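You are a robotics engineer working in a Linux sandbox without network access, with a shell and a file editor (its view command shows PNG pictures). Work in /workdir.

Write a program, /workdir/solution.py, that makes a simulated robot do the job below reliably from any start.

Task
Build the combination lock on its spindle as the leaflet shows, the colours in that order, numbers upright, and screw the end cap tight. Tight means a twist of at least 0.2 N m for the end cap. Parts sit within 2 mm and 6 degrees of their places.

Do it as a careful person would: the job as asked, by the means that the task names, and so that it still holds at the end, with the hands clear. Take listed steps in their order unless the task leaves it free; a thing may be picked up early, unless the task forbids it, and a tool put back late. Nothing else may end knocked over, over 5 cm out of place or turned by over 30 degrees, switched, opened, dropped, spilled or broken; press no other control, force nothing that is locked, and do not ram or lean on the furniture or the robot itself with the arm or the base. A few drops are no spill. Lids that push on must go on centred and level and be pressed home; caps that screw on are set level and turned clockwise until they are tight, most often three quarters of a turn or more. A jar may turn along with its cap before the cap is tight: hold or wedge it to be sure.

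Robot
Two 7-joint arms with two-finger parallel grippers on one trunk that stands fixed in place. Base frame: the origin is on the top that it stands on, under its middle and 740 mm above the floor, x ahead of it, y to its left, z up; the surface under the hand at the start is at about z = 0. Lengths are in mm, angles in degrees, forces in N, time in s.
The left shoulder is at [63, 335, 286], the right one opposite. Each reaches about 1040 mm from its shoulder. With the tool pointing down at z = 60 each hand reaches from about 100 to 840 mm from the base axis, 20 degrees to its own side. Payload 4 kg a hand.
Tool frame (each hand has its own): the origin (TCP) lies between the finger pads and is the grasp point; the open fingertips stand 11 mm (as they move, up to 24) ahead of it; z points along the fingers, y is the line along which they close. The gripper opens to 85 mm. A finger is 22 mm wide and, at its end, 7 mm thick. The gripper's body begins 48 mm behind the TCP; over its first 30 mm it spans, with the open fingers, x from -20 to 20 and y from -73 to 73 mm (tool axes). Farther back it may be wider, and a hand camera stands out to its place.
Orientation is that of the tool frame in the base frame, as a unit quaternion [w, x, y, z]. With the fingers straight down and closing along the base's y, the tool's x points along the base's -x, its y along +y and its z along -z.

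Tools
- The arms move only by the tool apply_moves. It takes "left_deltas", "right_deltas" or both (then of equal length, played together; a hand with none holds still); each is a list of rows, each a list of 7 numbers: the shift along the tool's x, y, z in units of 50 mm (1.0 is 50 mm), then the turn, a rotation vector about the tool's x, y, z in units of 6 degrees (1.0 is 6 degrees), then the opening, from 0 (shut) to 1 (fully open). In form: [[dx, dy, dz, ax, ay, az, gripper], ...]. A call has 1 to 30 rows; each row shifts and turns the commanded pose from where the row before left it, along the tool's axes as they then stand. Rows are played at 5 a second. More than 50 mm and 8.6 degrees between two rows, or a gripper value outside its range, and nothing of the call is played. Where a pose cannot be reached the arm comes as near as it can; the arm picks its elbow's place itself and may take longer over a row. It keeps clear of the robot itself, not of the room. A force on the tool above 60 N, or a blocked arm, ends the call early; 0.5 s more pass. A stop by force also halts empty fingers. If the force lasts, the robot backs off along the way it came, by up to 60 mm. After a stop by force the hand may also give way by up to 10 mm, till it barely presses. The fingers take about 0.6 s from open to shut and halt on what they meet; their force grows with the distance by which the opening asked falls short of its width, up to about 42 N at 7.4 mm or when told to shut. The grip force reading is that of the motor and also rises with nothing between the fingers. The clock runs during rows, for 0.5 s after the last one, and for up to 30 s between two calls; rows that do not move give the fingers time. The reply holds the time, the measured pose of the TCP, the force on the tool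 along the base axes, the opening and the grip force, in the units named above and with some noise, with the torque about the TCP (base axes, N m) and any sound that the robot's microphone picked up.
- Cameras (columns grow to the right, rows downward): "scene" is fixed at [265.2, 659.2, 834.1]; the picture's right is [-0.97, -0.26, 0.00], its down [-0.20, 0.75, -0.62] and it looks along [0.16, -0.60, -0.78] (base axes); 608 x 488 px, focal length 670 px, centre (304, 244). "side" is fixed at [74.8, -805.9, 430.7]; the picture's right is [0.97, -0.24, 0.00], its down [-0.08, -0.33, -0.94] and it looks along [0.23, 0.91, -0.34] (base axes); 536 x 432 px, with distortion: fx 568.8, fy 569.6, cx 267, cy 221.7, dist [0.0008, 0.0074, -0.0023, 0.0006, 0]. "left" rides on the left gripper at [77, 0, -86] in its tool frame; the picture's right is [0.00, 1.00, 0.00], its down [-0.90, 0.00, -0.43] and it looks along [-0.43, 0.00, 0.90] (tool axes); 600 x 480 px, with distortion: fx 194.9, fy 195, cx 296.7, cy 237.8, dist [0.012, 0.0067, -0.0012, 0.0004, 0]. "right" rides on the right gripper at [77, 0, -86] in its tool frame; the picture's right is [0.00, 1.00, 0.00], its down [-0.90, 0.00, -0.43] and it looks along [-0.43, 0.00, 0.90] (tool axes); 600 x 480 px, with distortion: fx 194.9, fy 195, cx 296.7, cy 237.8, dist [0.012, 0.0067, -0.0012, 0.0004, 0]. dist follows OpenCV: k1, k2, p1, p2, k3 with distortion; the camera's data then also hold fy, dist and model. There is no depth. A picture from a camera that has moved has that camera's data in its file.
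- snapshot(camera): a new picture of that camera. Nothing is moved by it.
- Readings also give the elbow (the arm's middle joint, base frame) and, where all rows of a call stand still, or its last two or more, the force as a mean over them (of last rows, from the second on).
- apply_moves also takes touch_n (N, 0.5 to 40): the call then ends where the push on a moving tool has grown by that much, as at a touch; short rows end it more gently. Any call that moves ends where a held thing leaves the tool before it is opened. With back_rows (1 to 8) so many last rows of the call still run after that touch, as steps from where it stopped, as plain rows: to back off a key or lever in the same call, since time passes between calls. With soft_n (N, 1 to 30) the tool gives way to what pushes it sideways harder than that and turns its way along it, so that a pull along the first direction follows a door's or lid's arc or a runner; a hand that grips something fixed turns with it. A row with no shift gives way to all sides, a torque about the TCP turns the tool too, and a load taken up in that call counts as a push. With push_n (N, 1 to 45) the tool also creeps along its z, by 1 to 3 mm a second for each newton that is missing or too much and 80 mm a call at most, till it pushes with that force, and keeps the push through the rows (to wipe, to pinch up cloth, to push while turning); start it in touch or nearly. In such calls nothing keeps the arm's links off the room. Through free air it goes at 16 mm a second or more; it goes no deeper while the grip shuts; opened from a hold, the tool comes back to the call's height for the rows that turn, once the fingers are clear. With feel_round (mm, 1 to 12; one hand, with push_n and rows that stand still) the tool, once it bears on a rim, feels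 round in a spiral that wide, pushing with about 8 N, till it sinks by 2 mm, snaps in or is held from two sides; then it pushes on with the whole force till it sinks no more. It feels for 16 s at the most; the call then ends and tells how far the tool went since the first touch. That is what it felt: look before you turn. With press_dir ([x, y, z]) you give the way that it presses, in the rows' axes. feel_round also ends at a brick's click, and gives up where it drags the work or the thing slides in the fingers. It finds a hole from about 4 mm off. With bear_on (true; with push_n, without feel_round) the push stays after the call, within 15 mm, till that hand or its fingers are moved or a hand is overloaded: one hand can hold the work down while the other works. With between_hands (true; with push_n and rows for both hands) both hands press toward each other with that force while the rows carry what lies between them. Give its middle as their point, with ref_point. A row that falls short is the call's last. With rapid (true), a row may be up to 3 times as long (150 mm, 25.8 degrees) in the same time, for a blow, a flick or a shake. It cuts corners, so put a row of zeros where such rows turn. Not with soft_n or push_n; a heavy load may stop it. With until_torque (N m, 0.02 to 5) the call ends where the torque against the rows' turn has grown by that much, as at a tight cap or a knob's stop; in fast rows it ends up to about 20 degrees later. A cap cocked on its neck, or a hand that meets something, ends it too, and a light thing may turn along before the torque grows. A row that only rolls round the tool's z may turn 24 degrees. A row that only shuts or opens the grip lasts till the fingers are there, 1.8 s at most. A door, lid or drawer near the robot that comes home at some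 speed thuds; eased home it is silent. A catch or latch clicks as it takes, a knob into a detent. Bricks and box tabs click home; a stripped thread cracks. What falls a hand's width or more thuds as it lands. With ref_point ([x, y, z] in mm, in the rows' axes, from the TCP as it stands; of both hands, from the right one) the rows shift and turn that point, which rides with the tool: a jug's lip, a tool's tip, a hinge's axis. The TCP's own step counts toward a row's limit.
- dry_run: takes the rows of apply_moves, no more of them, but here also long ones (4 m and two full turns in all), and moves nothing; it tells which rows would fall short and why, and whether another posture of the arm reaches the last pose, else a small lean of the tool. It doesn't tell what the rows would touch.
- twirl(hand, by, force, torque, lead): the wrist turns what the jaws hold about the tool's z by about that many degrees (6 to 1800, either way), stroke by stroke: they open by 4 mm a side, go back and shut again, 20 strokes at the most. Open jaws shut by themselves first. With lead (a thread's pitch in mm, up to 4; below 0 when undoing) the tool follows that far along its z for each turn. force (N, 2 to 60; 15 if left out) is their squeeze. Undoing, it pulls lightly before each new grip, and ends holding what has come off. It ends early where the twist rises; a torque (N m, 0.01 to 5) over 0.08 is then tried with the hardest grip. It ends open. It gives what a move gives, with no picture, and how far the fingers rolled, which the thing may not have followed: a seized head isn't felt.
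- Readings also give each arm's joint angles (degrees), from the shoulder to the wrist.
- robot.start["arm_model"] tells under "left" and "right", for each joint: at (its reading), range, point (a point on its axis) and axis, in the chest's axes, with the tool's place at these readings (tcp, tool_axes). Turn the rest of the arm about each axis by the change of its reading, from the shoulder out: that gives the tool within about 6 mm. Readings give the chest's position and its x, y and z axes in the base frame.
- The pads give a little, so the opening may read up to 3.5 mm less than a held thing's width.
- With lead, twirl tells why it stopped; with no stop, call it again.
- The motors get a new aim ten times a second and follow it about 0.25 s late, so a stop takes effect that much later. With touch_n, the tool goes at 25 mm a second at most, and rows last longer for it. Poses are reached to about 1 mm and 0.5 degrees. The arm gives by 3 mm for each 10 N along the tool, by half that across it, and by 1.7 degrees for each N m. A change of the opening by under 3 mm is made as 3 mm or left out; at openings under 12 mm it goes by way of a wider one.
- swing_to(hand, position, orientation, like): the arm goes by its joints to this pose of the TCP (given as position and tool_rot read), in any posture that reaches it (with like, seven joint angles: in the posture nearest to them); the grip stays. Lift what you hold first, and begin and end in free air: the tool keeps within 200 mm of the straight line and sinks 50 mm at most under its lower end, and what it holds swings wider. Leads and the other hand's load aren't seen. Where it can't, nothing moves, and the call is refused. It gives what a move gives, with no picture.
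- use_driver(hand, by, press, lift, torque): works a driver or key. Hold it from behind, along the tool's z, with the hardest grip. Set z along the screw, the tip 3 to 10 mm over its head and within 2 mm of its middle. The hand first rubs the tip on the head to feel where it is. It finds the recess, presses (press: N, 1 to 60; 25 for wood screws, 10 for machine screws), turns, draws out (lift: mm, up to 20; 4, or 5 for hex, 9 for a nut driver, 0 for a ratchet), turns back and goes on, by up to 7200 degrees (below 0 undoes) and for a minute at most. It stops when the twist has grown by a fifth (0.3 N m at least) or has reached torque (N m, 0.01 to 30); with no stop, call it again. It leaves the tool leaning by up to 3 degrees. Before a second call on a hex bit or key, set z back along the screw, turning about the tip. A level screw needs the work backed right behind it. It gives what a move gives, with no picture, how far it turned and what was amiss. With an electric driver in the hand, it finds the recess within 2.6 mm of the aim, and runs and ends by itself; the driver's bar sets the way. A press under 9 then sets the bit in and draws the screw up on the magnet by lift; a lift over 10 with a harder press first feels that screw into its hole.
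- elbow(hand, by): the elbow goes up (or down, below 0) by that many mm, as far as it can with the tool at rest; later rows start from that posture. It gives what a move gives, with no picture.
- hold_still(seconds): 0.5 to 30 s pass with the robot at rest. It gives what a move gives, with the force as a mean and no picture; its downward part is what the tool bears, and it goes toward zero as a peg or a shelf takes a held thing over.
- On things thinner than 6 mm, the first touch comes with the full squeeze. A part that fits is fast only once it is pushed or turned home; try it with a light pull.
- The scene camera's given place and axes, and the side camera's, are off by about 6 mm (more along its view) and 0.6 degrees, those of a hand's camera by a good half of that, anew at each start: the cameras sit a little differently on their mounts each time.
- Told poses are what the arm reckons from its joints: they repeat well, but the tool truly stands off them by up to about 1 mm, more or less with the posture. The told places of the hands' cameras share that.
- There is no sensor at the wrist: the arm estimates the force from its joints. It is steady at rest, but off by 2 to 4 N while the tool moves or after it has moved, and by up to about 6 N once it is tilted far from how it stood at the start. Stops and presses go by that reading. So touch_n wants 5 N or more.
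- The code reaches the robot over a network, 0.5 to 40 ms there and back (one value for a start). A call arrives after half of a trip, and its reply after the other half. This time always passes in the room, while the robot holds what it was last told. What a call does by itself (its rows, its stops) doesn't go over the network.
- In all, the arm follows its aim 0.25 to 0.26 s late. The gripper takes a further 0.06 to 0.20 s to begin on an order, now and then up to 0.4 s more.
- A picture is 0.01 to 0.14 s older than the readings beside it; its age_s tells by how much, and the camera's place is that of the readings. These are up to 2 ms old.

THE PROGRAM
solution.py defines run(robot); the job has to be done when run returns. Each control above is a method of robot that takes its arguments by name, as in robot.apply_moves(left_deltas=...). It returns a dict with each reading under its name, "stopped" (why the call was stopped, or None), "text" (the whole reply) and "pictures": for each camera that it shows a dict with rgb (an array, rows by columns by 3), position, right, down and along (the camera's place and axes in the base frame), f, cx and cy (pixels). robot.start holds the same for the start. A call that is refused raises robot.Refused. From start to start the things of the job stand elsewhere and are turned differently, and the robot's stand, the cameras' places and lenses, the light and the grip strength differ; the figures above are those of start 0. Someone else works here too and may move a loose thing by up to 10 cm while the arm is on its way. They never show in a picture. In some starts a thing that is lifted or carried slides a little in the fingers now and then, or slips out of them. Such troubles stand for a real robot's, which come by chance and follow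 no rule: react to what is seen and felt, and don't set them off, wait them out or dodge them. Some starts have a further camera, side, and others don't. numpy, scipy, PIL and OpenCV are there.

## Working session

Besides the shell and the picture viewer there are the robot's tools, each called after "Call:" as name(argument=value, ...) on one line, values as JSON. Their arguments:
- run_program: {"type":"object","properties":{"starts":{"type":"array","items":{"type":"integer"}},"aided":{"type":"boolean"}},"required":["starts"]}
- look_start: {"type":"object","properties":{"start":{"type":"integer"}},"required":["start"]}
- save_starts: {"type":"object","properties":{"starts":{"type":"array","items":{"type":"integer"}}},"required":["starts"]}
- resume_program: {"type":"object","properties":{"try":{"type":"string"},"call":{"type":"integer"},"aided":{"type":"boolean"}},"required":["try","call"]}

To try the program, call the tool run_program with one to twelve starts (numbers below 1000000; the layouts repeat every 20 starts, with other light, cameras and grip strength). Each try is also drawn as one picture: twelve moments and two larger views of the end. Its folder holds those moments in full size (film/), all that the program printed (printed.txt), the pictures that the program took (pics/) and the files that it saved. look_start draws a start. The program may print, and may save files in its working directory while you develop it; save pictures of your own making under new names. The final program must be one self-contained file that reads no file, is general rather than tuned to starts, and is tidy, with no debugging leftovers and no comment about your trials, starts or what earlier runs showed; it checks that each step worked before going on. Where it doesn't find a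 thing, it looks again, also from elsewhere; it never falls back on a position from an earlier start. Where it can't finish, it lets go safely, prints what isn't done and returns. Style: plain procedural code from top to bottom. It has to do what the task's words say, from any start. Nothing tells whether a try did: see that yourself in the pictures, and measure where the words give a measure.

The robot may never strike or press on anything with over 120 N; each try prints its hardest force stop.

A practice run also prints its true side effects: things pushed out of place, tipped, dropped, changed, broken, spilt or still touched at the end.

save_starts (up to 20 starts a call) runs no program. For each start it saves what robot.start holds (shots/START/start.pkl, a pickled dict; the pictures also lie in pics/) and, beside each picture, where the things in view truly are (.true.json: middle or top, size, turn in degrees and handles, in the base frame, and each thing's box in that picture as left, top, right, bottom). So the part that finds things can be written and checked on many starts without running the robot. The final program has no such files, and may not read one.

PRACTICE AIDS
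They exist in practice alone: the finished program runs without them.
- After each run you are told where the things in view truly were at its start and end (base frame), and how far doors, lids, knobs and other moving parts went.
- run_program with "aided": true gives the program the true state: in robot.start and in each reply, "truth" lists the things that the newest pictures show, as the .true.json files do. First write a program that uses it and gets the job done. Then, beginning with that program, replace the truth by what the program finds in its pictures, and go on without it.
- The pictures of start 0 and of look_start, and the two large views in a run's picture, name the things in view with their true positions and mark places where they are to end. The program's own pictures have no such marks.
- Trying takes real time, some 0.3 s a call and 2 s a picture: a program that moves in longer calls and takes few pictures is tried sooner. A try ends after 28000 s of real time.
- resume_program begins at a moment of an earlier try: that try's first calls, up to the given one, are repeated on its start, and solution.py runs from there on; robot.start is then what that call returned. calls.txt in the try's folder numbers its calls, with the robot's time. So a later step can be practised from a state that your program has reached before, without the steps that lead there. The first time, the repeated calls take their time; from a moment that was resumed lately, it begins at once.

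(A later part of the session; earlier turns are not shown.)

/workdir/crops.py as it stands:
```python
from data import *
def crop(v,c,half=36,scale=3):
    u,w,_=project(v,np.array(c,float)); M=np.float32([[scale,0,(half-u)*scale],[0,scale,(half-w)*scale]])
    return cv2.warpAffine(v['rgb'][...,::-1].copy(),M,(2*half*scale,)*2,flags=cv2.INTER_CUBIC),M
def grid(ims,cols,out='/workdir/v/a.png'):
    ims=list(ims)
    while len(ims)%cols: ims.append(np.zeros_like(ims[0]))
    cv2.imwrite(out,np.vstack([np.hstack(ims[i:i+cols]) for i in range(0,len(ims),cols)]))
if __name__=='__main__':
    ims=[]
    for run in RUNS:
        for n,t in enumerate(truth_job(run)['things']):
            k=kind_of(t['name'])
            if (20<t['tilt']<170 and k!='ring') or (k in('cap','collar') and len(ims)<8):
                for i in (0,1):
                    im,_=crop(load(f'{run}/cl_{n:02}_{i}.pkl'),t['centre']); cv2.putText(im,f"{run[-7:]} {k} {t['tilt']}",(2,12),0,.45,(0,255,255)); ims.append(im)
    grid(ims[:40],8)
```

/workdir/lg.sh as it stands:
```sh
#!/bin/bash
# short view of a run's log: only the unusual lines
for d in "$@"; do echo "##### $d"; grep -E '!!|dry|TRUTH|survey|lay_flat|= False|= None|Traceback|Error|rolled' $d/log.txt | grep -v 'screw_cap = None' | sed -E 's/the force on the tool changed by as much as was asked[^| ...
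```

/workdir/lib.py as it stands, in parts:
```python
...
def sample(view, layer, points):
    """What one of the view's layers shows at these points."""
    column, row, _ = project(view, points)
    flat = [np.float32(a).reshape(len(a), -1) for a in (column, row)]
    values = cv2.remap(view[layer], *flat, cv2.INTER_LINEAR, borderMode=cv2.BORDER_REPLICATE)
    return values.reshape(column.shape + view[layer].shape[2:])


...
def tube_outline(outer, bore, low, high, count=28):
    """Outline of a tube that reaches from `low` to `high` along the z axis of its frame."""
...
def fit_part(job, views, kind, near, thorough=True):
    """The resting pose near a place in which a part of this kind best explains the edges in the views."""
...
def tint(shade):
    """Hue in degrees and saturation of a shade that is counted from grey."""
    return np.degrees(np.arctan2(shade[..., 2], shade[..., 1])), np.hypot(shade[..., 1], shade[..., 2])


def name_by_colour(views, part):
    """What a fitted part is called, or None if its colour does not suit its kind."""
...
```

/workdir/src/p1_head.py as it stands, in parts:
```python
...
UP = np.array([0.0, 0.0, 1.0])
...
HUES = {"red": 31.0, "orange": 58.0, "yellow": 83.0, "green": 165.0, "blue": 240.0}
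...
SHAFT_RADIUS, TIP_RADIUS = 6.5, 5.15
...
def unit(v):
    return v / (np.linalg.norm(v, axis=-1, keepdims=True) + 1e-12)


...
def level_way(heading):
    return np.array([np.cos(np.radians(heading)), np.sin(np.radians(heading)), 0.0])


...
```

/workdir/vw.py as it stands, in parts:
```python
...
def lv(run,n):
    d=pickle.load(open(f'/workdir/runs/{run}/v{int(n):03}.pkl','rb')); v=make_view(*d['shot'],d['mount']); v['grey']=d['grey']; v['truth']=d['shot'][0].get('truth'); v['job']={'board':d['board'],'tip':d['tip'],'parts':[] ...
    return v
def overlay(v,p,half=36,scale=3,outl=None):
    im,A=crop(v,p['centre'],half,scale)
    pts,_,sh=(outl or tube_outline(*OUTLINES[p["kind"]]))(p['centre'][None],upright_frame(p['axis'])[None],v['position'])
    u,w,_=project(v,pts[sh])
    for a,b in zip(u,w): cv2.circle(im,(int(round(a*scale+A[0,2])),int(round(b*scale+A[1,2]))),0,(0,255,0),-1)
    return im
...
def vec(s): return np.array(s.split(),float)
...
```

Call:
run_program(starts=[28,25,30,38], aided=true)

```text
start 28: the program ran to its end; ended at 1304 s after 1025 calls; force stops 0; side effects: none; picture: runs/014_start28/film.png
truly, at the start (base frame, mm): code hub middle [281.0, -105.0, 15.0], turned 17.0 degrees; blue number ring middle [332.0, -374.0, 15.0], turned 124.0 degrees; spacer ring middle [345.0, 110.0, 19.0], turned -90.0 degrees; code hub middle [208.0, -47.0, 15.0], turned -58.0 degrees; yellow number ring middle [150.0, -159.0, 12.0], turned -71.0 degrees; spacer ring middle [345.0, 42.0, 19.0], turned -90.0 degrees; code hub middle [152.0, -54.0, 11.0], turned 168.0 degrees; red number ring middle [226.0, -266.0, 15.0], turned 6.0 degrees; spacer ring middle [345.0, -26.0, 19.0], turned -90.0 degrees; code hub middle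 [153.0, 75.0, 11.0], turned -50.0 degrees; green number ring middle [188.0, -349.0, 15.0], turned 139.0 degrees; spacer ring middle [345.0, -94.0, 19.0], turned -90.0 degrees; code hub middle [90.0, -204.0, 6.0], turned 144.0 degrees; orange number ring middle [249.0, -324.0, 15.0], turned 93.0 degrees; reset collar middle [337.0, -226.0, 15.0], turned 20.0 degrees; end cap middle [427.0, -145.0, 16.0], turned -123.0 degrees
truly, at the end (base frame, mm): code hub middle [235.0, -130.0, 80.0], turned -7.0 degrees; blue number ring middle [233.0, -129.0, 49.0], turned -175.0 degrees; spacer ring middle [234.0, -130.0, 104.0], turned -143.0 degrees; code hub middle [234.0, -130.0, 49.0], turned -93.0 degrees; yellow number ring middle [233.0, -129.0, 65.0], turned -169.0 degrees; spacer ring middle [234.0, -129.0, 57.0], turned -170.0 degrees; code hub middle [234.0, -129.0, 96.0], turned -160.0 degrees; red number ring middle [235.0, -129.0, 80.0], turned 7.0 degrees; spacer ring middle [235.0, -130.0, 88.0], turned -59.0 degrees; code hub middle [235.0, -130.0, 111.0], turned -7.0 degrees; green number ring middle [234.0, -129.0, 96.0], turned 150.0 degrees; spacer ring middle [235.0, -130.0, 73.0], turned -75.0 degrees; code hub middle [234.0, -129.0, 65.0], turned 112.0 degrees; orange number ring middle [235.0, -130.0, 111.0], turned 89.0 degrees; reset collar middle [235.0, -130.0, 123.0], turned 49.0 degrees; end cap middle [234.0, -130.0, 138.0], turned -158.0 degrees
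sim 1304.3 cpu 131 pics 111 calls 1025

start 25: the program ran to its end; ended at 1014 s after 757 calls; force stops 0; side effects: none; picture: runs/014_start25/film.png
truly, at the start (base frame, mm): code hub middle [197.0, 211.0, 15.0], turned -38.0 degrees; blue number ring middle [280.0, -178.0, 15.0], turned 146.0 degrees; spacer ring middle [345.0, 209.0, 19.0], turned -90.0 degrees; code hub middle [153.0, -7.0, 11.0], turned 105.0 degrees; yellow number ring middle [178.0, -198.0, 15.0], turned -144.0 degrees; spacer ring middle [345.0, 141.0, 19.0], turned -90.0 degrees; code hub middle [352.0, 269.0, 15.0], turned -176.0 degrees; red number ring middle [265.0, -269.0, 15.0], turned -2.0 degrees; spacer ring middle [345.0, 73.0, 19.0], turned -90.0 degrees; code hub middle [395.0, 216.0, 15.0], turned -64.0 degrees; green number ring middle [356.0, -271.0, 15.0], turned -160.0 degrees; spacer ring middle [345.0, 5.0, 19.0], turned -90.0 degrees; code hub middle [279.0, 260.0, 15.0], turned -120.0 degrees; orange number ring middle [170.0, 79.0, 15.0], turned -58.0 degrees; reset collar middle [290.0, 73.0, 15.0], turned -101.0 degrees; end cap middle [414.0, -175.0, 19.0], turned -56.0 degrees
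truly, at the end (base frame, mm): code hub middle [235.0, -29.0, 80.0], turned -8.0 degrees; blue number ring middle [235.0, -28.0, 49.0], turned 122.0 degrees; spacer ring middle [234.0, -30.0, 103.0], turned -153.0 degrees; code hub middle [235.0, -29.0, 111.0], turned 108.0 degrees; yellow number ring middle [235.0, -29.0, 65.0], turned -156.0 degrees; spacer ring middle [235.0, -30.0, 88.0], turned -131.0 degrees; code hub middle [235.0, -29.0, 65.0], turned 139.0 degrees; red number ring middle [236.0, -29.0, 80.0], turned -16.0 degrees; spacer ring middle [234.0, -30.0, 57.0], turned -134.0 degrees; code hub middle [235.0, -29.0, 49.0], turned 110.0 degrees; green number ring middle [235.0, -29.0, 96.0], turned -132.0 degrees; spacer ring middle [235.0, -30.0, 72.0], turned -140.0 degrees; code hub middle [235.0, -29.0, 96.0], turned -79.0 degrees; orange number ring middle [235.0, -30.0, 111.0], turned -79.0 degrees; reset collar middle [235.0, -30.0, 123.0], turned -59.0 degrees; end cap middle [235.0, -30.0, 138.0], turned -59.0 degrees
sim 1013.8 cpu 118 pics 103 calls 757

start 30: the program ran to its end; ended at 1128 s after 838 calls; force stops 0; side effects: none; picture: runs/014_start30/film.png
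truly, at the start (base frame, mm): code hub middle [268.0, 32.0, 15.0], turned 106.0 degrees; blue number ring middle [152.0, -200.0, 12.0], turned -83.0 degrees; spacer ring middle [345.0, 210.0, 19.0], turned -90.0 degrees; code hub middle [225.0, 249.0, 15.0], turned -132.0 degrees; yellow number ring middle [236.0, -272.0, 15.0], turned -108.0 degrees; spacer ring middle [345.0, 142.0, 19.0], turned -90.0 degrees; code hub middle [173.0, 249.0, 15.0], turned 68.0 degrees; red number ring middle [205.0, -145.0, 15.0], turned -90.0 degrees; spacer ring middle [345.0, 74.0, 19.0], turned -90.0 degrees; code hub middle [182.0, 160.0, 15.0], turned 124.0 degrees; green number ring middle [299.0, -321.0, 15.0], turned -163.0 degrees; spacer ring middle [345.0, 6.0, 19.0], turned -90.0 degrees; code hub middle [187.0, -34.0, 15.0], turned -12.0 degrees; orange number ring middle [277.0, -144.0, 15.0], turned 28.0 degrees; reset collar middle [374.0, -254.0, 15.0], turned 31.0 degrees; end cap middle [349.0, -61.0, 19.0], turned 162.0 degrees
truly, at the end (base frame, mm): code hub middle [235.0, -29.0, 49.0], turned 62.0 degrees; blue number ring middle [235.0, -30.0, 49.0], turned -59.0 degrees; spacer ring middle [234.0, -29.0, 104.0], turned -150.0 degrees; code hub middle [235.0, -29.0, 96.0], turned -96.0 degrees; yellow number ring middle [235.0, -29.0, 65.0], turned -106.0 degrees; spacer ring middle [235.0, -29.0, 88.0], turned -133.0 degrees; code hub middle [235.0, -29.0, 80.0], turned 98.0 degrees; red number ring middle [235.0, -30.0, 80.0], turned -103.0 degrees; spacer ring middle [235.0, -30.0, 57.0], turned -132.0 degrees; code hub middle [235.0, -29.0, 65.0], turned 165.0 degrees; green number ring middle [234.0, -29.0, 96.0], turned -165.0 degrees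; spacer ring middle [234.0, -29.0, 72.0], turned -165.0 degrees; code hub middle [234.0, -29.0, 111.0], turned -115.0 degrees; orange number ring middle [235.0, -29.0, 111.0], turned 8.0 degrees; reset collar middle [235.0, -29.0, 123.0], turned 62.0 degrees; end cap middle [235.0, -29.0, 138.0], turned 150.0 degrees
sim 1128.3 cpu 126 pics 105 calls 838

start 38: the program ran to its end; ended at 1160 s after 868 calls; force stops 0; side effects: none; picture: runs/014_start38/film.png
truly, at the start (base frame, mm): code hub middle [404.0, 324.0, 15.0], turned 22.0 degrees; blue number ring middle [169.0, -42.0, 15.0], turned 102.0 degrees; spacer ring middle [345.0, 310.0, 19.0], turned -90.0 degrees; code hub middle [222.0, 166.0, 15.0], turned 80.0 degrees; yellow number ring middle [156.0, -163.0, 13.0], turned -173.0 degrees; spacer ring middle [345.0, 242.0, 19.0], turned -90.0 degrees; code hub middle [146.0, 340.0, 6.0], turned -171.0 degrees; red number ring middle [173.0, 45.0, 15.0], turned 163.0 degrees; spacer ring middle [345.0, 174.0, 19.0], turned -90.0 degrees; code hub middle [259.0, 214.0, 15.0], turned 71.0 degrees; green number ring middle [243.0, -180.0, 15.0], turned -156.0 degrees; spacer ring middle [345.0, 106.0, 19.0], turned -90.0 degrees; code hub middle [242.0, 344.0, 15.0], turned -41.0 degrees; orange number ring middle [332.0, -193.0, 15.0], turned 36.0 degrees; reset collar middle [424.0, 254.0, 13.0], turned -166.0 degrees; end cap middle [344.0, -89.0, 19.0], turned -24.0 degrees
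truly, at the end (base frame, mm): code hub middle [235.0, 71.0, 49.0], turned -18.0 degrees; blue number ring middle [235.0, 71.0, 49.0], turned 119.0 degrees; spacer ring middle [235.0, 70.0, 104.0], turned -143.0 degrees; code hub middle [235.0, 71.0, 65.0], turned 92.0 degrees; yellow number ring middle [234.0, 71.0, 65.0], turned -173.0 degrees; spacer ring middle [235.0, 70.0, 88.0], turned -119.0 degrees; red number ring middle [235.0, 70.0, 80.0], turned -177.0 degrees; spacer ring middle [235.0, 70.0, 72.0], turned -105.0 degrees; code hub middle [235.0, 71.0, 80.0], turned 93.0 degrees; green number ring middle [236.0, 70.0, 96.0], turned -75.0 degrees; spacer ring middle [235.0, 70.0, 57.0], turned -102.0 degrees; code hub middle [235.0, 70.0, 111.0], turned -51.0 degrees; orange number ring middle [235.0, 72.0, 111.0], turned 91.0 degrees; reset collar middle [234.0, 70.0, 123.0], turned -118.0 degrees; end cap middle [235.0, 70.0, 138.0], turned -21.0 degrees; green crew t-shirt middle [294.0, 609.0, 57.0], its own corners (two of the hem, then the upper outer ends) [[202.0, 645.0, 6.0], [241.0, 615.0, 5.0], [186.0, 520.0, 14.0], [205.0, 580.0, 5.0]], the middle of its top edge [332.0, 604.0, 101.0], 11% lying open
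sim 1160.0 cpu 93 pics 98 calls 868
```

```bash
cd /workdir; W=190 ./lg.sh runs/014_start{28,25,30,38} | grep -v 'touch |' | grep -v swing_to; for r in 28 25 30 38; do echo "== $r"; grep -E 'level_on_spindle|< thread' runs/014_start$r/log.txt | sed -E 's/.*< thread = (.*)/T\1/; s/.*level_on_spindle +(.).*<([a-z]+) .*> ([0-9.]+) = (.*)/\1 \2 \3 \4;/' | tr '\n' ' '; echo; grep -c sink runs/014_start$r/log.txt; done
```

```text
##### runs/014_start28
   0.0 survey (call 0)
 333.7 > lay_flat  left <yellow [ 149.2 -159.1   11.4] tilt 20 s 0.74> [-5.17  0.   19.77] 28.44
 343.1 < lay_flat = None
 347.2 TRUTH new yellow number ring [296.0, 4.0, 15.0] tilt 0
 737.8 > lay_flat  left <hub [152.  -53.7  10.7] tilt 32 s 0.74> [-3.22 -0.   20.27] 48.00
 747.9 < lay_flat = None
 769.5 TRUTH new code hub [296.0, -54.0, 15.0] tilt 0
 908.6 > lay_flat  right <hub [154.   75.3  11.7] tilt 45 s 0.77> [ 0.    0.   23.03] 45.00
 918.8 < lay_flat = None
 921.3 TRUTH new code hub [189.0, 113.0, 15.0] tilt 0
 981.2 examine  left <orange [ 248.5 -326.6   15.4] tilt 0 s 0.80> ([ 249.79 -321.98   38.72], h-105/l33) = False
 981.2 survey (call 832)
1156.2   > lay_flat  right <cap [ 429.5 -143.2   17.8] tilt 29 s 0.67> [ 0.    0.   16.82] -28.95
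1168.1   < lay_flat = None
1172.1   TRUTH new end cap [380.0, -164.0, 19.0] tilt 0
1264.3   !! call 1011 twirl right:  | [ 234.  -130.4  155.5] F [-0.5, 1.0, -1.5] open 50.4 
1264.3   {'stopped': None, 'time_s': 1264.3, 'fingers rolled': 970.0, 'strokes': 6}[-0.14, -0.4, -0.03]
1290.3   !! call 1012 twirl right: the twist at the wrist rose to the torque asked for | [ 234.7 -129.7  154.9] F [-0.7, -0.5, -2.0] open 50.0 
1290.3   {'stopped': 'the twist at the wrist rose to the torque asked for', 'time_s': 1290.3, 'fingers rolled': 120.0, 'strokes': 3}[-0.04, -0.33, 0.24]
##### runs/014_start25
   0.0 survey (call 0)
 466.6   !! call 367 left: the held thing left the tool; the commanded pose is now the measu | [339.8 126.7 195.4] F [0.3, -0.5, 0.4] open 0.0 
 466.6   travel  left [265.61 -30.24 171.05] h-180/l33 = False
 466.6 < take_aim = None
 468.4   survey (call 369)
 503.4 < put_back = None
 746.7 > lay_flat  left <hub [153.9  -8.   11.7] tilt 45 s 0.59> [ 4.   -0.   23.03] 45.00
 759.0 < lay_flat = None
 762.1 TRUTH new code hub [237.0, -121.0, 15.0] tilt 0
 973.2   !! call 744 twirl right:  | [235.  -30.2 156.2] F [-0.2, 2.9, -1.5] open 50.4 
 973.2   {'stopped': None, 'time_s': 973.2, 'fingers rolled': 1030.0, 'strokes': 6}[-0.45, 0.05, -0.07]
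 999.0   !! call 745 twirl right: the twist at the wrist rose to the torque asked for | [234.8 -30.1 156.1] F [-0.2, 3.2, -2.0] open 49.7 
 999.0   {'stopped': 'the twist at the wrist rose to the torque asked for', 'time_s': 999.0, 'fingers rolled': 79.0, 'strokes': 3}[-0.5, -0.08, -0.11]
##### runs/014_start30
   0.0 survey (call 0)
 173.9 > lay_flat  right <blue [ 152.4 -198.2   13.1] tilt 22 s 0.71> [ 7.18 -0.   20.27] -54.18
 181.9 < lay_flat = None
 189.3 TRUTH new blue number ring [347.0, -122.0, 15.0] tilt 0
 299.2 TRUTH new code hub [255.0, 147.0, 15.0] tilt 0
 300.9 examine  right <hub [181.9 162.1  15. ] tilt 0 s 0.79> ([184.61 157.35  39.29], h120/l33) = False
 300.9 survey (call 225)
 854.5 > lay_flat  left <hub [187.9 -33.9  15. ] tilt 0 s 0.52> [-8.55 -0.   23.72] 42.00
 866.0 < lay_flat = None
 868.7 TRUTH new code hub [380.0, 34.0, 15.0] tilt 0
1089.7   !! call 823 twirl right:  | [234.5 -30.  154.9] F [1.6, 0.9, 0.8] open 48.8 
1089.7   {'stopped': None, 'time_s': 1089.7, 'fingers rolled': 1010.0, 'strokes': 6}[-0.16, 0.07, 0.0]
1113.9   !! call 824 twirl right: the twist at the wrist rose to the torque asked for | [235.1 -30.4 154.7] F [1.4, 1.3, 0.5] open 48.8 
1113.9   {'stopped': 'the twist at the wrist rose to the torque asked for', 'time_s': 1113.9, 'fingers rolled': 73.0, 'strokes': 3}[-0.28, 0.01, -0.05]
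##### runs/014_start38
   0.0 survey (call 0)
 335.1 > lay_flat  right <yellow [ 157.  -163.7   11.8] tilt 27 s 0.72> [ 7.89 -0.   21.4 ] -59.05
 342.3 < lay_flat = None
 361.7 TRUTH new yellow number ring [253.0, -77.0, 15.0] tilt 0
 624.4 dry: left hand would fall short: row 1 (row 1: joint 4, 7 at its end (1 is at the shoulder); short by 81.0 mm and 0.0 degrees; no clear posture reaches the last pose from here; it doe
 624.4 travel  left [168.44 295.85  48.11] h80/l33 = False
 629.5 dry: left hand would fall short: row 7 (row 7: joint 4, 7 at its end (1 is at the shoulder); short by 80.0 mm and 0.0 degrees; no clear posture reaches the last pose from here; it doe
 629.5 travel  left [168.44 295.85  48.11] h80/l33 = False
 633.1 dry: left hand would fall short: row 2 (row 2: joint 4, 7 at its end (1 is at the shoulder); short by 37.0 mm and 0.0 degrees; no clear posture reaches the last pose from here; it doe
 633.1 travel  left [189.25 345.06  56.4 ] h140/l20 = False
 635.3 dry: left hand would fall short: row 5 (row 5: joint 4, 7 at its end (1 is at the shoulder); short by 38.0 mm and 0.0 degrees; no clear posture reaches the last pose from here; it doe
 635.3 travel  left [189.25 345.06  56.4 ] h140/l20 = False
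 644.9 dry: left hand would fall short: row 4 (row 4: joint 4 at its end (1 is at the shoulder); short by 35.0 mm and 0.0 degrees; no clear posture reaches the last pose from here; it does w
 644.9 travel  left [187.67 354.02  56.4 ] h-120/l20 = False
 647.9 dry: left hand would fall short: row 5 (row 5: joint 4 at its end (1 is at the shoulder); short by 44.0 mm and 0.0 degrees; no clear posture reaches the last pose from here; it does w
 647.9 travel  left [187.67 354.02  56.4 ] h-120/l20 = False
 651.3 dry: left hand would fall short: row 2 (row 2: the arm would meet the robot's body; short by 94.0 mm and 0.0 degrees; no clear posture reaches the last pose from here; it does with th
 651.3 travel  left [151.29 393.15  60.37] h-60/l33 = False
 653.9 dry: left hand would fall short: row 7 (row 7: joint 4 at its end (1 is at the shoulder); short by 92.0 mm and 0.0 degrees; no clear posture reaches the last pose from here; it does w
 653.9 travel  left [151.29 393.15  60.37] h-60/l33 = False
 659.1 dry: left hand would fall short: row 4 (row 4: joint 4 at its end (1 is at the shoulder); short by 85.0 mm and 0.0 degrees; no clear posture reaches the last pose from here; it does w
 659.1 travel  left [168.44 295.85  48.11] h80/l33 = False
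 663.1 dry: left hand would fall short: row 7 (row 7: joint 4, 7 at its end (1 is at the shoulder); short by 80.0 mm and 0.0 degrees; no clear posture reaches the last pose from here; it doe
 663.1 travel  left [168.44 295.85  48.11] h80/l33 = False
 666.7 dry: left hand would fall short: row 2 (row 2: joint 4, 7 at its end (1 is at the shoulder); short by 37.0 mm and 0.0 degrees; no clear posture reaches the last pose from here; it doe
 666.7 travel  left [189.25 345.06  56.4 ] h140/l20 = False
 668.9 dry: left hand would fall short: row 5 (row 5: joint 4, 7 at its end (1 is at the shoulder); short by 37.0 mm and 0.0 degrees; no clear posture reaches the last pose from here; it doe
 668.9 travel  left [189.25 345.06  56.4 ] h140/l20 = False
 676.3 dry: left hand would fall short: row 4 (row 4: the arm would meet the robot's body; short by 95.0 mm and 0.0 degrees; no clear posture reaches the last pose from here; it does with th
 676.3 travel  left [151.29 393.15  60.37] h-60/l33 = False
 679.9 dry: left hand would fall short: row 7 (row 7: the arm would meet the robot's body; short by 102.0 mm and 0.0 degrees; no clear posture reaches the last pose from here; it does with t
 679.9 travel  left [151.29 393.15  60.37] h-60/l33 = False
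 694.7   dry: left hand would fall short: row 3 (row 3: joint 4, 7 at its end (1 is at the shoulder); short by 29.0 mm and 11.0 degrees; another posture of the arm reaches the last pose)
 694.7   travel  left [153.73 341.83  57.61] h5/l-40 = False
 721.2 > lay_flat  left <hub [145.1 341.1   6. ] tilt 0 s 0.64> [ 8.57  0.   23.63] -40.00
 731.7 < lay_flat = None
 736.7 TRUTH new code hub [392.0, 204.0, 15.0] tilt 0
 970.7 > lay_flat  left <collar [423.7 254.3  12.4] tilt 28 s 0.63> [ 4.    0.   21.09] 27.59
 981.9 < lay_flat = None
 986.0 TRUTH new reset collar [332.0, 64.0, 15.0] tilt 0
1120.7   !! call 855 twirl right:  | [234.9  70.6 157. ] F [0.9, 1.0, 0.4] open 50.0 
1120.7   {'stopped': None, 'time_s': 1120.7, 'fingers rolled': 970.0, 'strokes': 6}[-0.36, 0.18, 0.2]
1146.6   !! call 856 twirl right: the twist at the wrist rose to the torque asked for | [235.2  71.2 156.3] F [1.3, 0.9, 1.3] open 48.8 
1146.6   {'stopped': 'the twist at the wrist rose to the torque asked for', 'time_s': 1146.6, 'fingers rolled': 119.0, 'strokes': 3}[-0.2, 0.31, 0.05]
== 28
T43.50 l hub 43.00 43.89; T46.06 r blue 43.00 44.37; T59.88 l spacer 55.20 55.01; T58.53 l hub 58.50 59.83; T62.37 l yellow 58.50 56.70; T75.62 r spacer 70.70 71.81; T74.14 l hub 74.00 73.93; T74.98 l red 74.00 72.69; T91.77 r spacer 86.20 86.67; T89.63 r hub 89.50 90.74; T90.20 l green 89.50 89.76; T106.82 l spacer 101.70 102.42; T105.01 r hub 105.00 105.51; T106.04 l orange 105.00 106.44; T118.46 r collar 117.20 117.14; T138.47 T134.06 r cap 128.20 131.69; 
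40
== 25
T42.74 l hub 43.00 41.52; T42.47 l blue 43.00 42.50; T58.92 l spacer 55.20 53.91; T58.34 l hub 58.50 57.89; T58.45 l yellow 58.50 57.13; T75.20 l spacer 70.70 69.98; T75.52 r hub 74.00 74.84; T75.11 l red 74.00 73.49; T91.43 l spacer 86.20 86.14; T89.90 r hub 89.50 92.05; T89.64 r green 89.50 90.20; T106.47 l spacer 101.70 101.32; T105.86 l hub 105.00 104.40; T105.96 r orange 105.00 105.77; T118.09 r collar 117.20 119.65; T138.40 T134.31 r cap 128.20 128.45; 
18
== 30
T43.77 r hub 43.00 42.59; T43.74 r blue 43.00 42.35; T60.54 l spacer 55.20 56.63; T59.01 r hub 58.50 61.04; T60.24 l yellow 58.50 59.21; T75.60 l spacer 70.70 70.10; T73.97 r hub 74.00 74.56; T75.35 l red 74.00 74.32; T90.96 l spacer 86.20 86.69; T89.91 r hub 89.50 90.67; T90.42 l green 89.50 89.77; T106.63 l spacer 101.70 103.50; T105.51 l hub 105.00 106.14; T105.63 l orange 105.00 105.33; T118.14 r collar 117.20 116.70; T137.12 T133.69 r cap 128.20 130.09; 
17
== 38
T43.94 l hub 43.00 42.65; T44.65 l blue 43.00 43.43; T59.86 l spacer 55.20 56.10; T58.96 r hub 58.50 59.39; T58.97 l yellow 58.50 58.96; T75.69 l spacer 70.70 71.74; T74.25 r hub 74.00 75.11; T75.08 r red 74.00 74.37; T91.62 l spacer 86.20 86.59; T89.58 l hub 89.50 89.74; T89.26 l green 89.50 88.33; T107.03 l spacer 101.70 101.66; T106.33 r hub 105.00 104.71; T105.76 r orange 105.00 106.48; T117.72 l collar 117.20 117.80; T137.46 T133.76 r cap 128.20 129.52; 
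22
```

```bash
cd /workdir; cat > an27.py <<'E'
from vw import *
import glob
def ringviews(runs):
  for run in runs:
    L=open(f'runs/{run}/log.txt').read().split('\n')
    for i,l in enumerate(L):
        if 'level_on_spindle' in l and not l.endswith('None'):
            m=re.search(r'refit view(\d+) <(\w+) \[(.*?)\].* = \(\[(.*?)\], \[.*?\], (.*?)\)',L[i-1])
            if m and m[2] in HUES: yield run,lv(run,m[1]),{'kind':'ring','name':m[2],'centre':vec(m[4]),'axis':UP}
def unroll(v,p,span=70,step=1.0,hs=np.arange(7,-7.1,-.33)):
    way=v['position']-p['centre']; e1=unit(way-(way@p['axis'])*p['axis']); e2=np.cross(p['axis'],e1)
    a=np.radians(np.arange(-span,span+.1,step))[None,:,None]
    pts=p['centre']+18.5*(np.cos(a)*e1+np.sin(a)*e2)+hs[:,None,None]*p['axis']
    v['f32']=np.float32(v['rgb'])
    return sample(v,'f32',pts)
if __name__=='__main__':
    ims=[]
    for n in (52,55,56,57,58,60,61):
        v=lv('013_start28',n)
        for name,z in (('yellow',64.5),('blue',49)):
            p={'kind':'ring','name':name,'centre':np.append(v['job']['tip'][:2],z),'axis':UP}
            ims.append(cv2.resize(np.uint8(unroll(v,p))[...,::-1],None,fx=2,fy=2))
    for run,v,p in ringviews(['014_start28','014_start25','014_start30','014_start38','013_start22','013_start21']):
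        ims.append(cv2.resize(np.uint8(unroll(v,p))[...,::-1],None,fx=2,fy=2))
    grid([np.pad(i,((2,2),(2,2),(0,0))) for i in ims],5)
E
python3 an27.py
```

```text
(no output)
```

View /workdir/v/a.png

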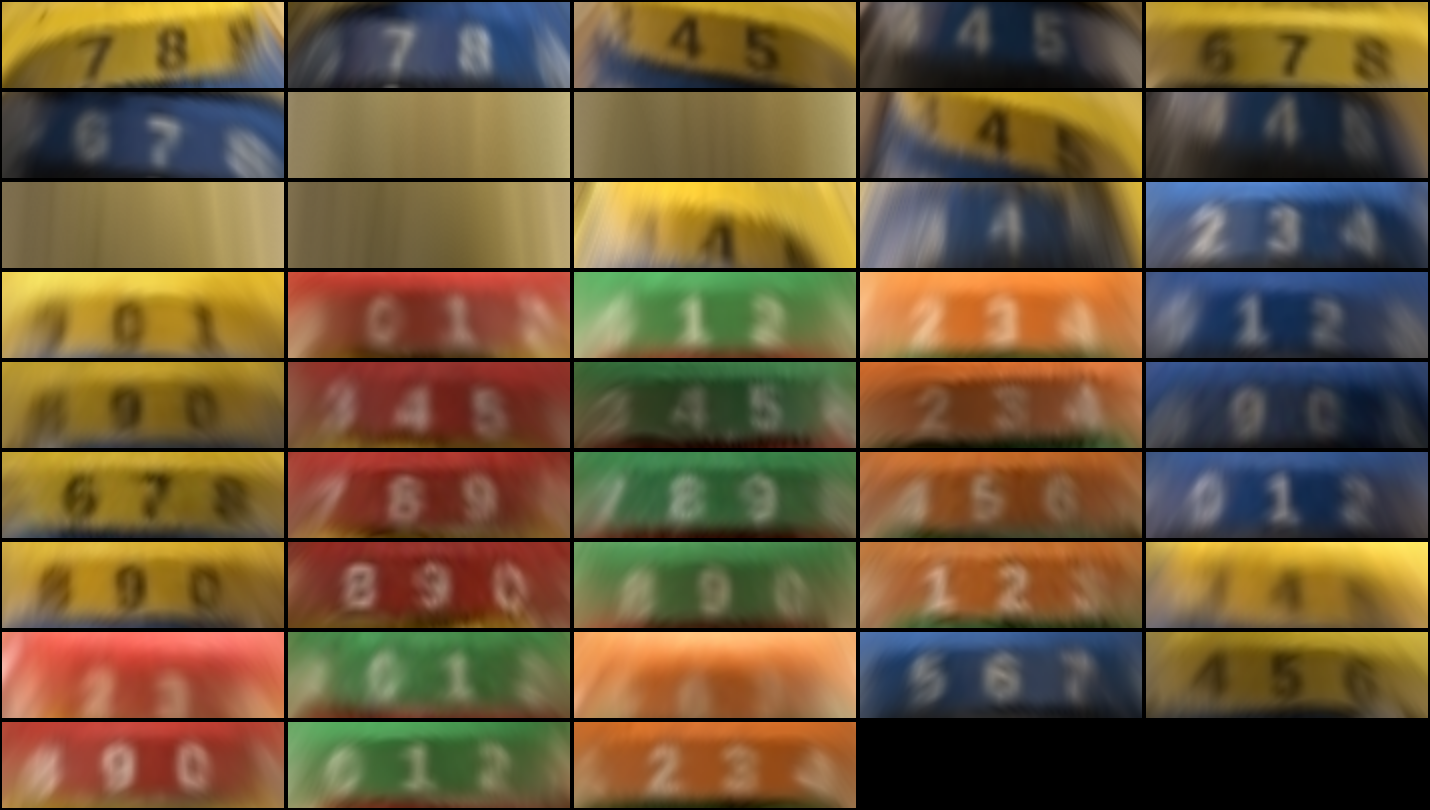

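```bash
cd /workdir; cat > an28.py <<'E'
from an27 import *
def digit_strip(font,thick,w,h,blur):
    cells=[]
    for d in "0123456789":
        ink=np.zeros((120,120),np.uint8); cv2.putText(ink,d,(25,95),font,3,255,thick,cv2.LINE_AA)
        x,y,ww,hh=cv2.boundingRect(ink); g=ink[y:y+hh,x+ww//2-int(hh*.42):x+ww//2+int(hh*.42)]
        g=cv2.resize(np.float32(g),(w,h),interpolation=cv2.INTER_AREA)
        cells.append(np.pad(g,(((18-h)//2,18-h-(18-h)//2),((24-w)//2,24-w-(24-w)//2))))
    s=np.hstack(cells+cells[:4]); s=cv2.GaussianBlur(s,(0,0),blur)
    return s
def prep(x): return x-cv2.blur(x,(24,1),borderType=cv2.BORDER_REFLECT)
def margin(U,name,strip):
    ink=-U[...,:2].mean(-1) if name=='yellow' else U.min(-1)
    ink=prep(np.float32(ink)); s=prep(strip)
    return [max(cv2.matchTemplate(s,np.ascontiguousarray(k[t:t+18]),cv2.TM_CCOEFF_NORMED).max() for t in range(len(ink)-17)) for k in (ink,ink[::-1,::-1])]
if __name__=='__main__':
  data=[(unroll(v,p,51,1.5,np.arange(5.75,-5.8,-.5)),p['name']) for run,v,p in ringviews(['014_start28','014_start25','014_start30','014_start38','013_start22','013_start21','013_start31','013_start28'])]
  np.set_printoptions(precision=2,suppress=True,linewidth=200)
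  for font,thick in ((0,8),(0,11),(2,8)):
    for w,h in ((12,14),(13,15),(12,16),(14,16)):
      for blur in (.8,1.3):
        st=digit_strip(font,thick,w,h,blur); r=np.array([margin(U,n,st) for U,n in data]); d=r[:,0]-r[:,1]
        print(font,thick,w,h,blur,'up %.2f'%r[:,0].mean(),'margin mean %.3f'%d.mean(),np.sort(d)[:8])
  cv2.imwrite('v/a.png',cv2.resize(np.uint8(np.vstack([digit_strip(0,9,12,14,.5),digit_strip(2,8,12,14,.5)])),None,fx=4,fy=4))
  print(cv2.__version__)
E
python3 an28.py
```

```text
0 8 12 14 0.8 up 0.75 margin mean 0.031 [-0.04 -0.01 -0.01 -0.01 -0.01 -0.   -0.    0.  ]
0 8 12 14 1.3 up 0.84 margin mean 0.027 [-0.04 -0.02 -0.   -0.   -0.    0.    0.    0.01]
0 8 13 15 0.8 up 0.74 margin mean 0.029 [-0.09 -0.06 -0.02 -0.02 -0.02 -0.02 -0.01 -0.  ]
0 8 13 15 1.3 up 0.82 margin mean 0.027 [-0.1  -0.07 -0.02 -0.01 -0.01 -0.01 -0.01 -0.  ]
0 8 12 16 0.8 up 0.74 margin mean 0.030 [-0.04 -0.02 -0.02 -0.01 -0.   -0.    0.    0.  ]
0 8 12 16 1.3 up 0.81 margin mean 0.026 [-0.05 -0.02 -0.01 -0.01 -0.01 -0.    0.    0.01]
0 8 14 16 0.8 up 0.71 margin mean 0.033 [-0.05 -0.04 -0.03 -0.02 -0.01 -0.01 -0.01 -0.01]
0 8 14 16 1.3 up 0.78 margin mean 0.030 [-0.05 -0.03 -0.02 -0.02 -0.02 -0.01 -0.01 -0.  ]
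0 11 12 14 0.8 up 0.79 margin mean 0.027 [-0.04 -0.01 -0.01 -0.   -0.   -0.    0.    0.  ]
0 11 12 14 1.3 up 0.86 margin mean 0.024 [-0.04 -0.01 -0.01 -0.    0.    0.    0.    0.  ]
0 11 13 15 0.8 up 0.79 margin mean 0.027 [-0.09 -0.06 -0.02 -0.02 -0.01 -0.01 -0.01 -0.01]
0 11 13 15 1.3 up 0.85 margin mean 0.024 [-0.1  -0.07 -0.01 -0.01 -0.01 -0.01 -0.   -0.  ]
0 11 12 16 0.8 up 0.79 margin mean 0.028 [-0.05 -0.02 -0.01 -0.   -0.   -0.   -0.    0.  ]
0 11 12 16 1.3 up 0.84 margin mean 0.024 [-0.05 -0.01 -0.01 -0.01 -0.01 -0.    0.    0.  ]
0 11 14 16 0.8 up 0.77 margin mean 0.030 [-0.05 -0.03 -0.02 -0.02 -0.02 -0.01 -0.01 -0.01]
0 11 14 16 1.3 up 0.82 margin mean 0.026 [-0.05 -0.02 -0.02 -0.02 -0.02 -0.01 -0.01 -0.  ]
2 8 12 14 0.8 up 0.79 margin mean 0.030 [-0.03 -0.01 -0.01 -0.01 -0.    0.    0.    0.01]
2 8 12 14 1.3 up 0.86 margin mean 0.026 [-0.03 -0.01 -0.01 -0.    0.    0.    0.    0.  ]
2 8 13 15 0.8 up 0.79 margin mean 0.031 [-0.1  -0.06 -0.01 -0.01 -0.01 -0.01 -0.   -0.  ]
2 8 13 15 1.3 up 0.85 margin mean 0.028 [-0.11 -0.07 -0.01 -0.   -0.   -0.    0.    0.  ]
2 8 12 16 0.8 up 0.79 margin mean 0.031 [-0.04 -0.02 -0.01 -0.   -0.   -0.    0.    0.  ]
2 8 12 16 1.3 up 0.85 margin mean 0.027 [-0.05 -0.01 -0.01 -0.01 -0.01 -0.    0.    0.01]
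2 8 14 16 0.8 up 0.78 margin mean 0.034 [-0.05 -0.01 -0.01 -0.01 -0.01 -0.   -0.   -0.  ]
2 8 14 16 1.3 up 0.83 margin mean 0.030 [-0.05 -0.01 -0.01 -0.01 -0.01 -0.   -0.    0.  ]
4.12.0
```

View /workdir/v/a.png

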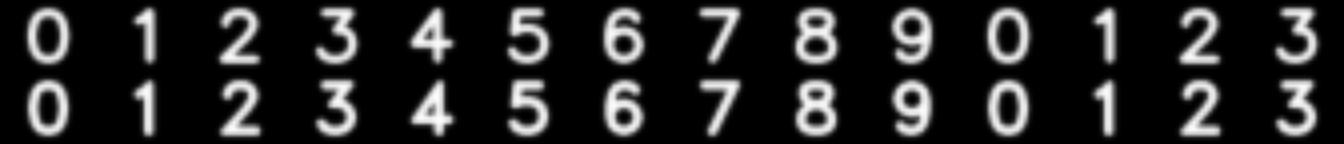

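```bash
cd /workdir; cat an20.py; sed -n '/==== yellow/,/==== spacer/p' runs/014_start28/log.txt | grep -v sink | cut -c1-210 | sed -E 's/the force on the tool changed by as much as was asked[^|]*/touch /' | head -32; cat > an29.py <<'E'
from vw import *
r='014_start28'
L=open(f'runs/{r}/log.txt').read()
ims=[]
v=lv(r,36); print([t for t in v['truth'] if 'yellow' in t['name'] or ('hub' in t['name'] and t['centre'][2]>40)], v['tool'][0],v['bias'])
m=re.search(r'refit view36 .* = \(\[(.*?)\]',L); p={'kind':'ring','centre':vec(m[1]),'axis':UP}
ims.append(overlay(v,p,70,4))
ims.append(overlay(v,{'kind':'hub','centre':np.array([235.8,-127.05,138.5]),'axis':UP},35,8,tube_outline(TIP_RADIUS,0,-.01,0)))
for n in (84,85):
    v=lv(r,n); ims.append(crop(v,[248.5,-326.6,15.4],70,4)[0]); print(fit_part(v['job'],[v],'ring',np.array([248.5,-326.6,15.4])))
grid(ims,2)
vs=[lv(r,84),lv(r,85)]; f=fit_part(v['job'],vs,'ring',np.array([248.5,-326.6,15.4])); print(f,name_by_colour(vs,f),[v['grey'] for v in vs])
for v in vs: print(tint(np.median(sample(v,'shades',f['centre']+np.array([15*level_way(a)+UP*5 for a in range(0,360,15)]))-v['grey'],axis=0)))
E
python3 an29.py
```

```text
from vw import *
ims=[]
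for run in sys.argv[2:]:
    L=open(f'runs/{run}/log.txt').read().split('\n')
    for i,l in enumerate(L):
        m=re.search(r'fit_tip  view(\d+) = \(\[(.*?)\], (.*?)\)',l)
        if not m: continue
        r=re.search(r'refit view\d+ <(\w+) \[(.*?)\].*= \(\[(.*?)\], \[(.*?)\], (.*?)\)',L[i-1])
        if not re.search(sys.argv[1],r[1]): continue
        v=lv(run,m[1]); p={'kind':kind_of(r[1]),'centre':vec(r[3]),'axis':vec(r[4])}; tip=vec(m[2]); c=(p['centre']+tip)/2
        im,A=crop(v,c,48,2.5 if 0 else 3)
        for cc,ax,o in((p['centre'],p['axis'],tube_outline(*OUTLINES[p['kind']])),(tip,UP,tube_outline(TIP_RADIUS,0,-.01,0,14))):
            pts,_,sh=o(cc[None],upright_frame(ax)[None],v['position']); u,w,_=project(v,pts[sh])
            for a,b in zip(u,w): cv2.circle(im,(int(round(a*3+A[0,2])),int(round(b*3+A[1,2]))),0,(0,255,0),-1)
        t=[t for t in v['truth'] or [] if t['centre'][2]>142]
        ims.append(lab(im[:,30:-30].copy(),f"{run[-2:]} v{m[1]} {r[5]} {m[3]} T{t[0]['tilt'] if t else ''}"))
grid(ims[:28],7)
 308.8 ==== yellow (call 227)
 320.9 identify  (view30, view31) [ 153.77 -157.82   16.  ] (ring) True = (<yellow [ 149.2 -159.1   11.4] tilt 20 s 0.74>)
 320.9 examine  left <yellow [ 149.2 -159.1   11.4] tilt 20 s 0.74> ([ 145.99 -156.76   34.19], h172/l-40) = True
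 320.9 plan_grasp  <yellow [ 149.2 -159.1   11.4] tilt 20 s 0.74> (left) = <plan left [ 138.  -158.9   28.5] h-1/l48 direct False ll 28 s 34>
 320.9 > take  <yellow [ 149.2 -159.1   11.4] tilt 20 s 0.74> <plan left [ 138.  -158.9   28.5] h-1/l48 direct False ll 28 s 34>
 326.9   refit view32 <yellow [ 149.2 -159.1   11.4] tilt 20 s 0.74> (3, 3, 0.30, 1, 1, 1) .. = ([ 149.95 -158.94   11.4 ], [-0.33  0.    0.94], 0.62)
 333.7 < take = [-5.17  0.   19.77]
 333.7 > lay_flat  left <yellow [ 149.2 -159.1   11.4] tilt 20 s 0.74> [-5.17  0.   19.77] 28.44
 343.1 < lay_flat = None
 347.2 TRUTH new yellow number ring [296.0, 4.0, 15.0] tilt 0
 348.7 identify  (view33, view34) [295.75   5.52  15.  ] (ring) True = (<yellow [295.3   4.1  15.2] tilt 0 s 0.70>)
 348.7 examine  left <yellow [295.3   4.1  15.2] tilt 0 s 0.70> ([291.59   3.12  38.28], h30/l33) = True
 348.7 plan_grasp  <yellow [295.3   4.1  15.2] tilt 0 s 0.70> (left) = <plan left [290.7   2.8  38.5] h15/l33 direct True ll 33 s 55>
 348.7 > take  <yellow [295.3   4.1  15.2] tilt 0 s 0.70> <plan left [290.7   2.8  38.5] h15/l33 direct True ll 33 s 55>
 352.6   refit view35 <yellow [295.3   4.1  15.2] tilt 0 s 0.70> (3, 3, 0.30, 1, 1, 1) .. = ([295.35   3.51  15.17], [-0.  0.  1.], 0.63)
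 357.8 < take = [-8.65 -0.   22.14]
 357.8 > take_aim  left <yellow [295.3   4.1  15.2] tilt 0 s 0.70> [-8.65 -0.   22.14]
 368.5   refit view36 <yellow [ 243.7 -104.8  157.8] tilt 0 s 0.70> (2, 2, 0.50, 1, 1, 1) .. = ([ 244.19 -104.7   157.77], [-0. -0.  1.], 0.61)
 368.5   fit_tip  view36 = ([ 235.8  -127.05  138.5 ], 0.38)
 368.5 < take_aim = ([ 237.01 -122.36  167.53], h-110/l33)
 368.5 > thread  left [ 237.01 -122.36  167.53] h-110/l33 146.50 58.80 3.00 ..
 378.8   !! call 288 apply_moves left: stopped in row 3 (left hand): touch | [ 236.2 -123.6  100.3] F [0.0, 0.6, -2.0] open 37.1 
 380.2   !! call 289 apply_moves left: stopped in row 5 (left hand): touch | [ 236.6 -123.6   96.4] F [-0.3, 0.5, -1.5] open 37.1 
 383.9   !! call 293 apply_moves left: stopped in row 4 (left hand): touch | [ 237.  -122.7   96. ] F [-1.5, -1.9, -0.4] open 37.1 
 385.0   !! call 294 apply_moves left: stopped in row 3 (left hand): touch | [ 237.1 -122.8   96. ] F [-1.6, -3.1, 0.1] open 37.1 
 389.3   !! call 299 apply_moves left: stopped in row 4 (left hand): touch | [ 237.2 -122.5   95.2] F [-1.1, -1.2, -1.1] open 36.7 
 390.5   !! call 300 apply_moves left: stopped in row 3 (left hand): touch | [ 237.2 -122.3   94.8] F [-0.5, -1.4, -1.9] open 36.7 
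 394.8   !! call 305 apply_moves left: stopped in row 5 (left hand): touch | [ 235.8 -122.6   94.5] F [1.4, -1.9, -1.6] open 36.7 
 395.9   !! call 306 apply_moves left: stopped in row 3 (left hand): touch | [ 235.9 -122.3   94.3] F [-0.7, -1.8, -0.8] open 36.7 
 400.1   !! call 311 apply_moves left: stopped in row 4 (left hand): touch | [ 235.9 -123.    94.1] F [-0.3, -1.1, -0.7] open 36.7 
 401.2   !! call 312 apply_moves left: stopped in row 3 (left hand): touch | [ 236.  -123.    93.8] F [0.6, -1.5, -2.0] open 36.7 
 405.6   !! call 317 apply_moves left: stopped in row 4 (left hand): touch | [ 236.7 -123.5   91.4] F [-0.8, -0.5, -2.8] open 36.7 
[{'name': 'code hub', 'centre': [235.0, -130.0, 49.0], 'size': [22.0, 22.0, 12.0], 'yaw': -95.0, 'tilt': 0, 'foot_top_z': [43.0, 55.0]}, {'name': 'yellow number ring', 'centre': [244.0, -104.0, 157.0], 'size': [37.0, 37.0, 12.0], 'yaw': -165.0, 'tilt': 0, 'foot_top_z': [151.0, 163.0]}, {'name': 'code hub', 'centre': [235.0, -129.0, 65.0], 'size': [22.0, 22.0, 12.0], 'yaw': 110.0, 'tilt': 0, 'foot_top_z': [59.0, 71.0]}] [ 245.3  -100.32  181.09] [-0.1  -0.32  0.29]
{'kind': 'ring', 'centre': array([ 248.62, -324.71,   15.38]), 'axis': array([0., 0., 1.]), 'score': np.float64(0.650302854349338)}
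{'kind': 'ring', 'centre': array([ 248.56, -325.4 ,   14.95]), 'axis': array([0., 0., 1.]), 'score': np.float64(0.5037613842929234)}
{'kind': 'ring', 'centre': array([ 248.42, -324.95,   15.22]), 'axis': array([0., 0., 1.]), 'score': np.float64(0.6149722586015917)} None [array([5.2 , 0.01, 0.06]), array([5.28, 0.02, 0.06])]
(np.float64(60.73798298428245), np.float64(0.4545727391914578))
(np.float64(61.064087283377496), np.float64(0.42367865760025025))
```

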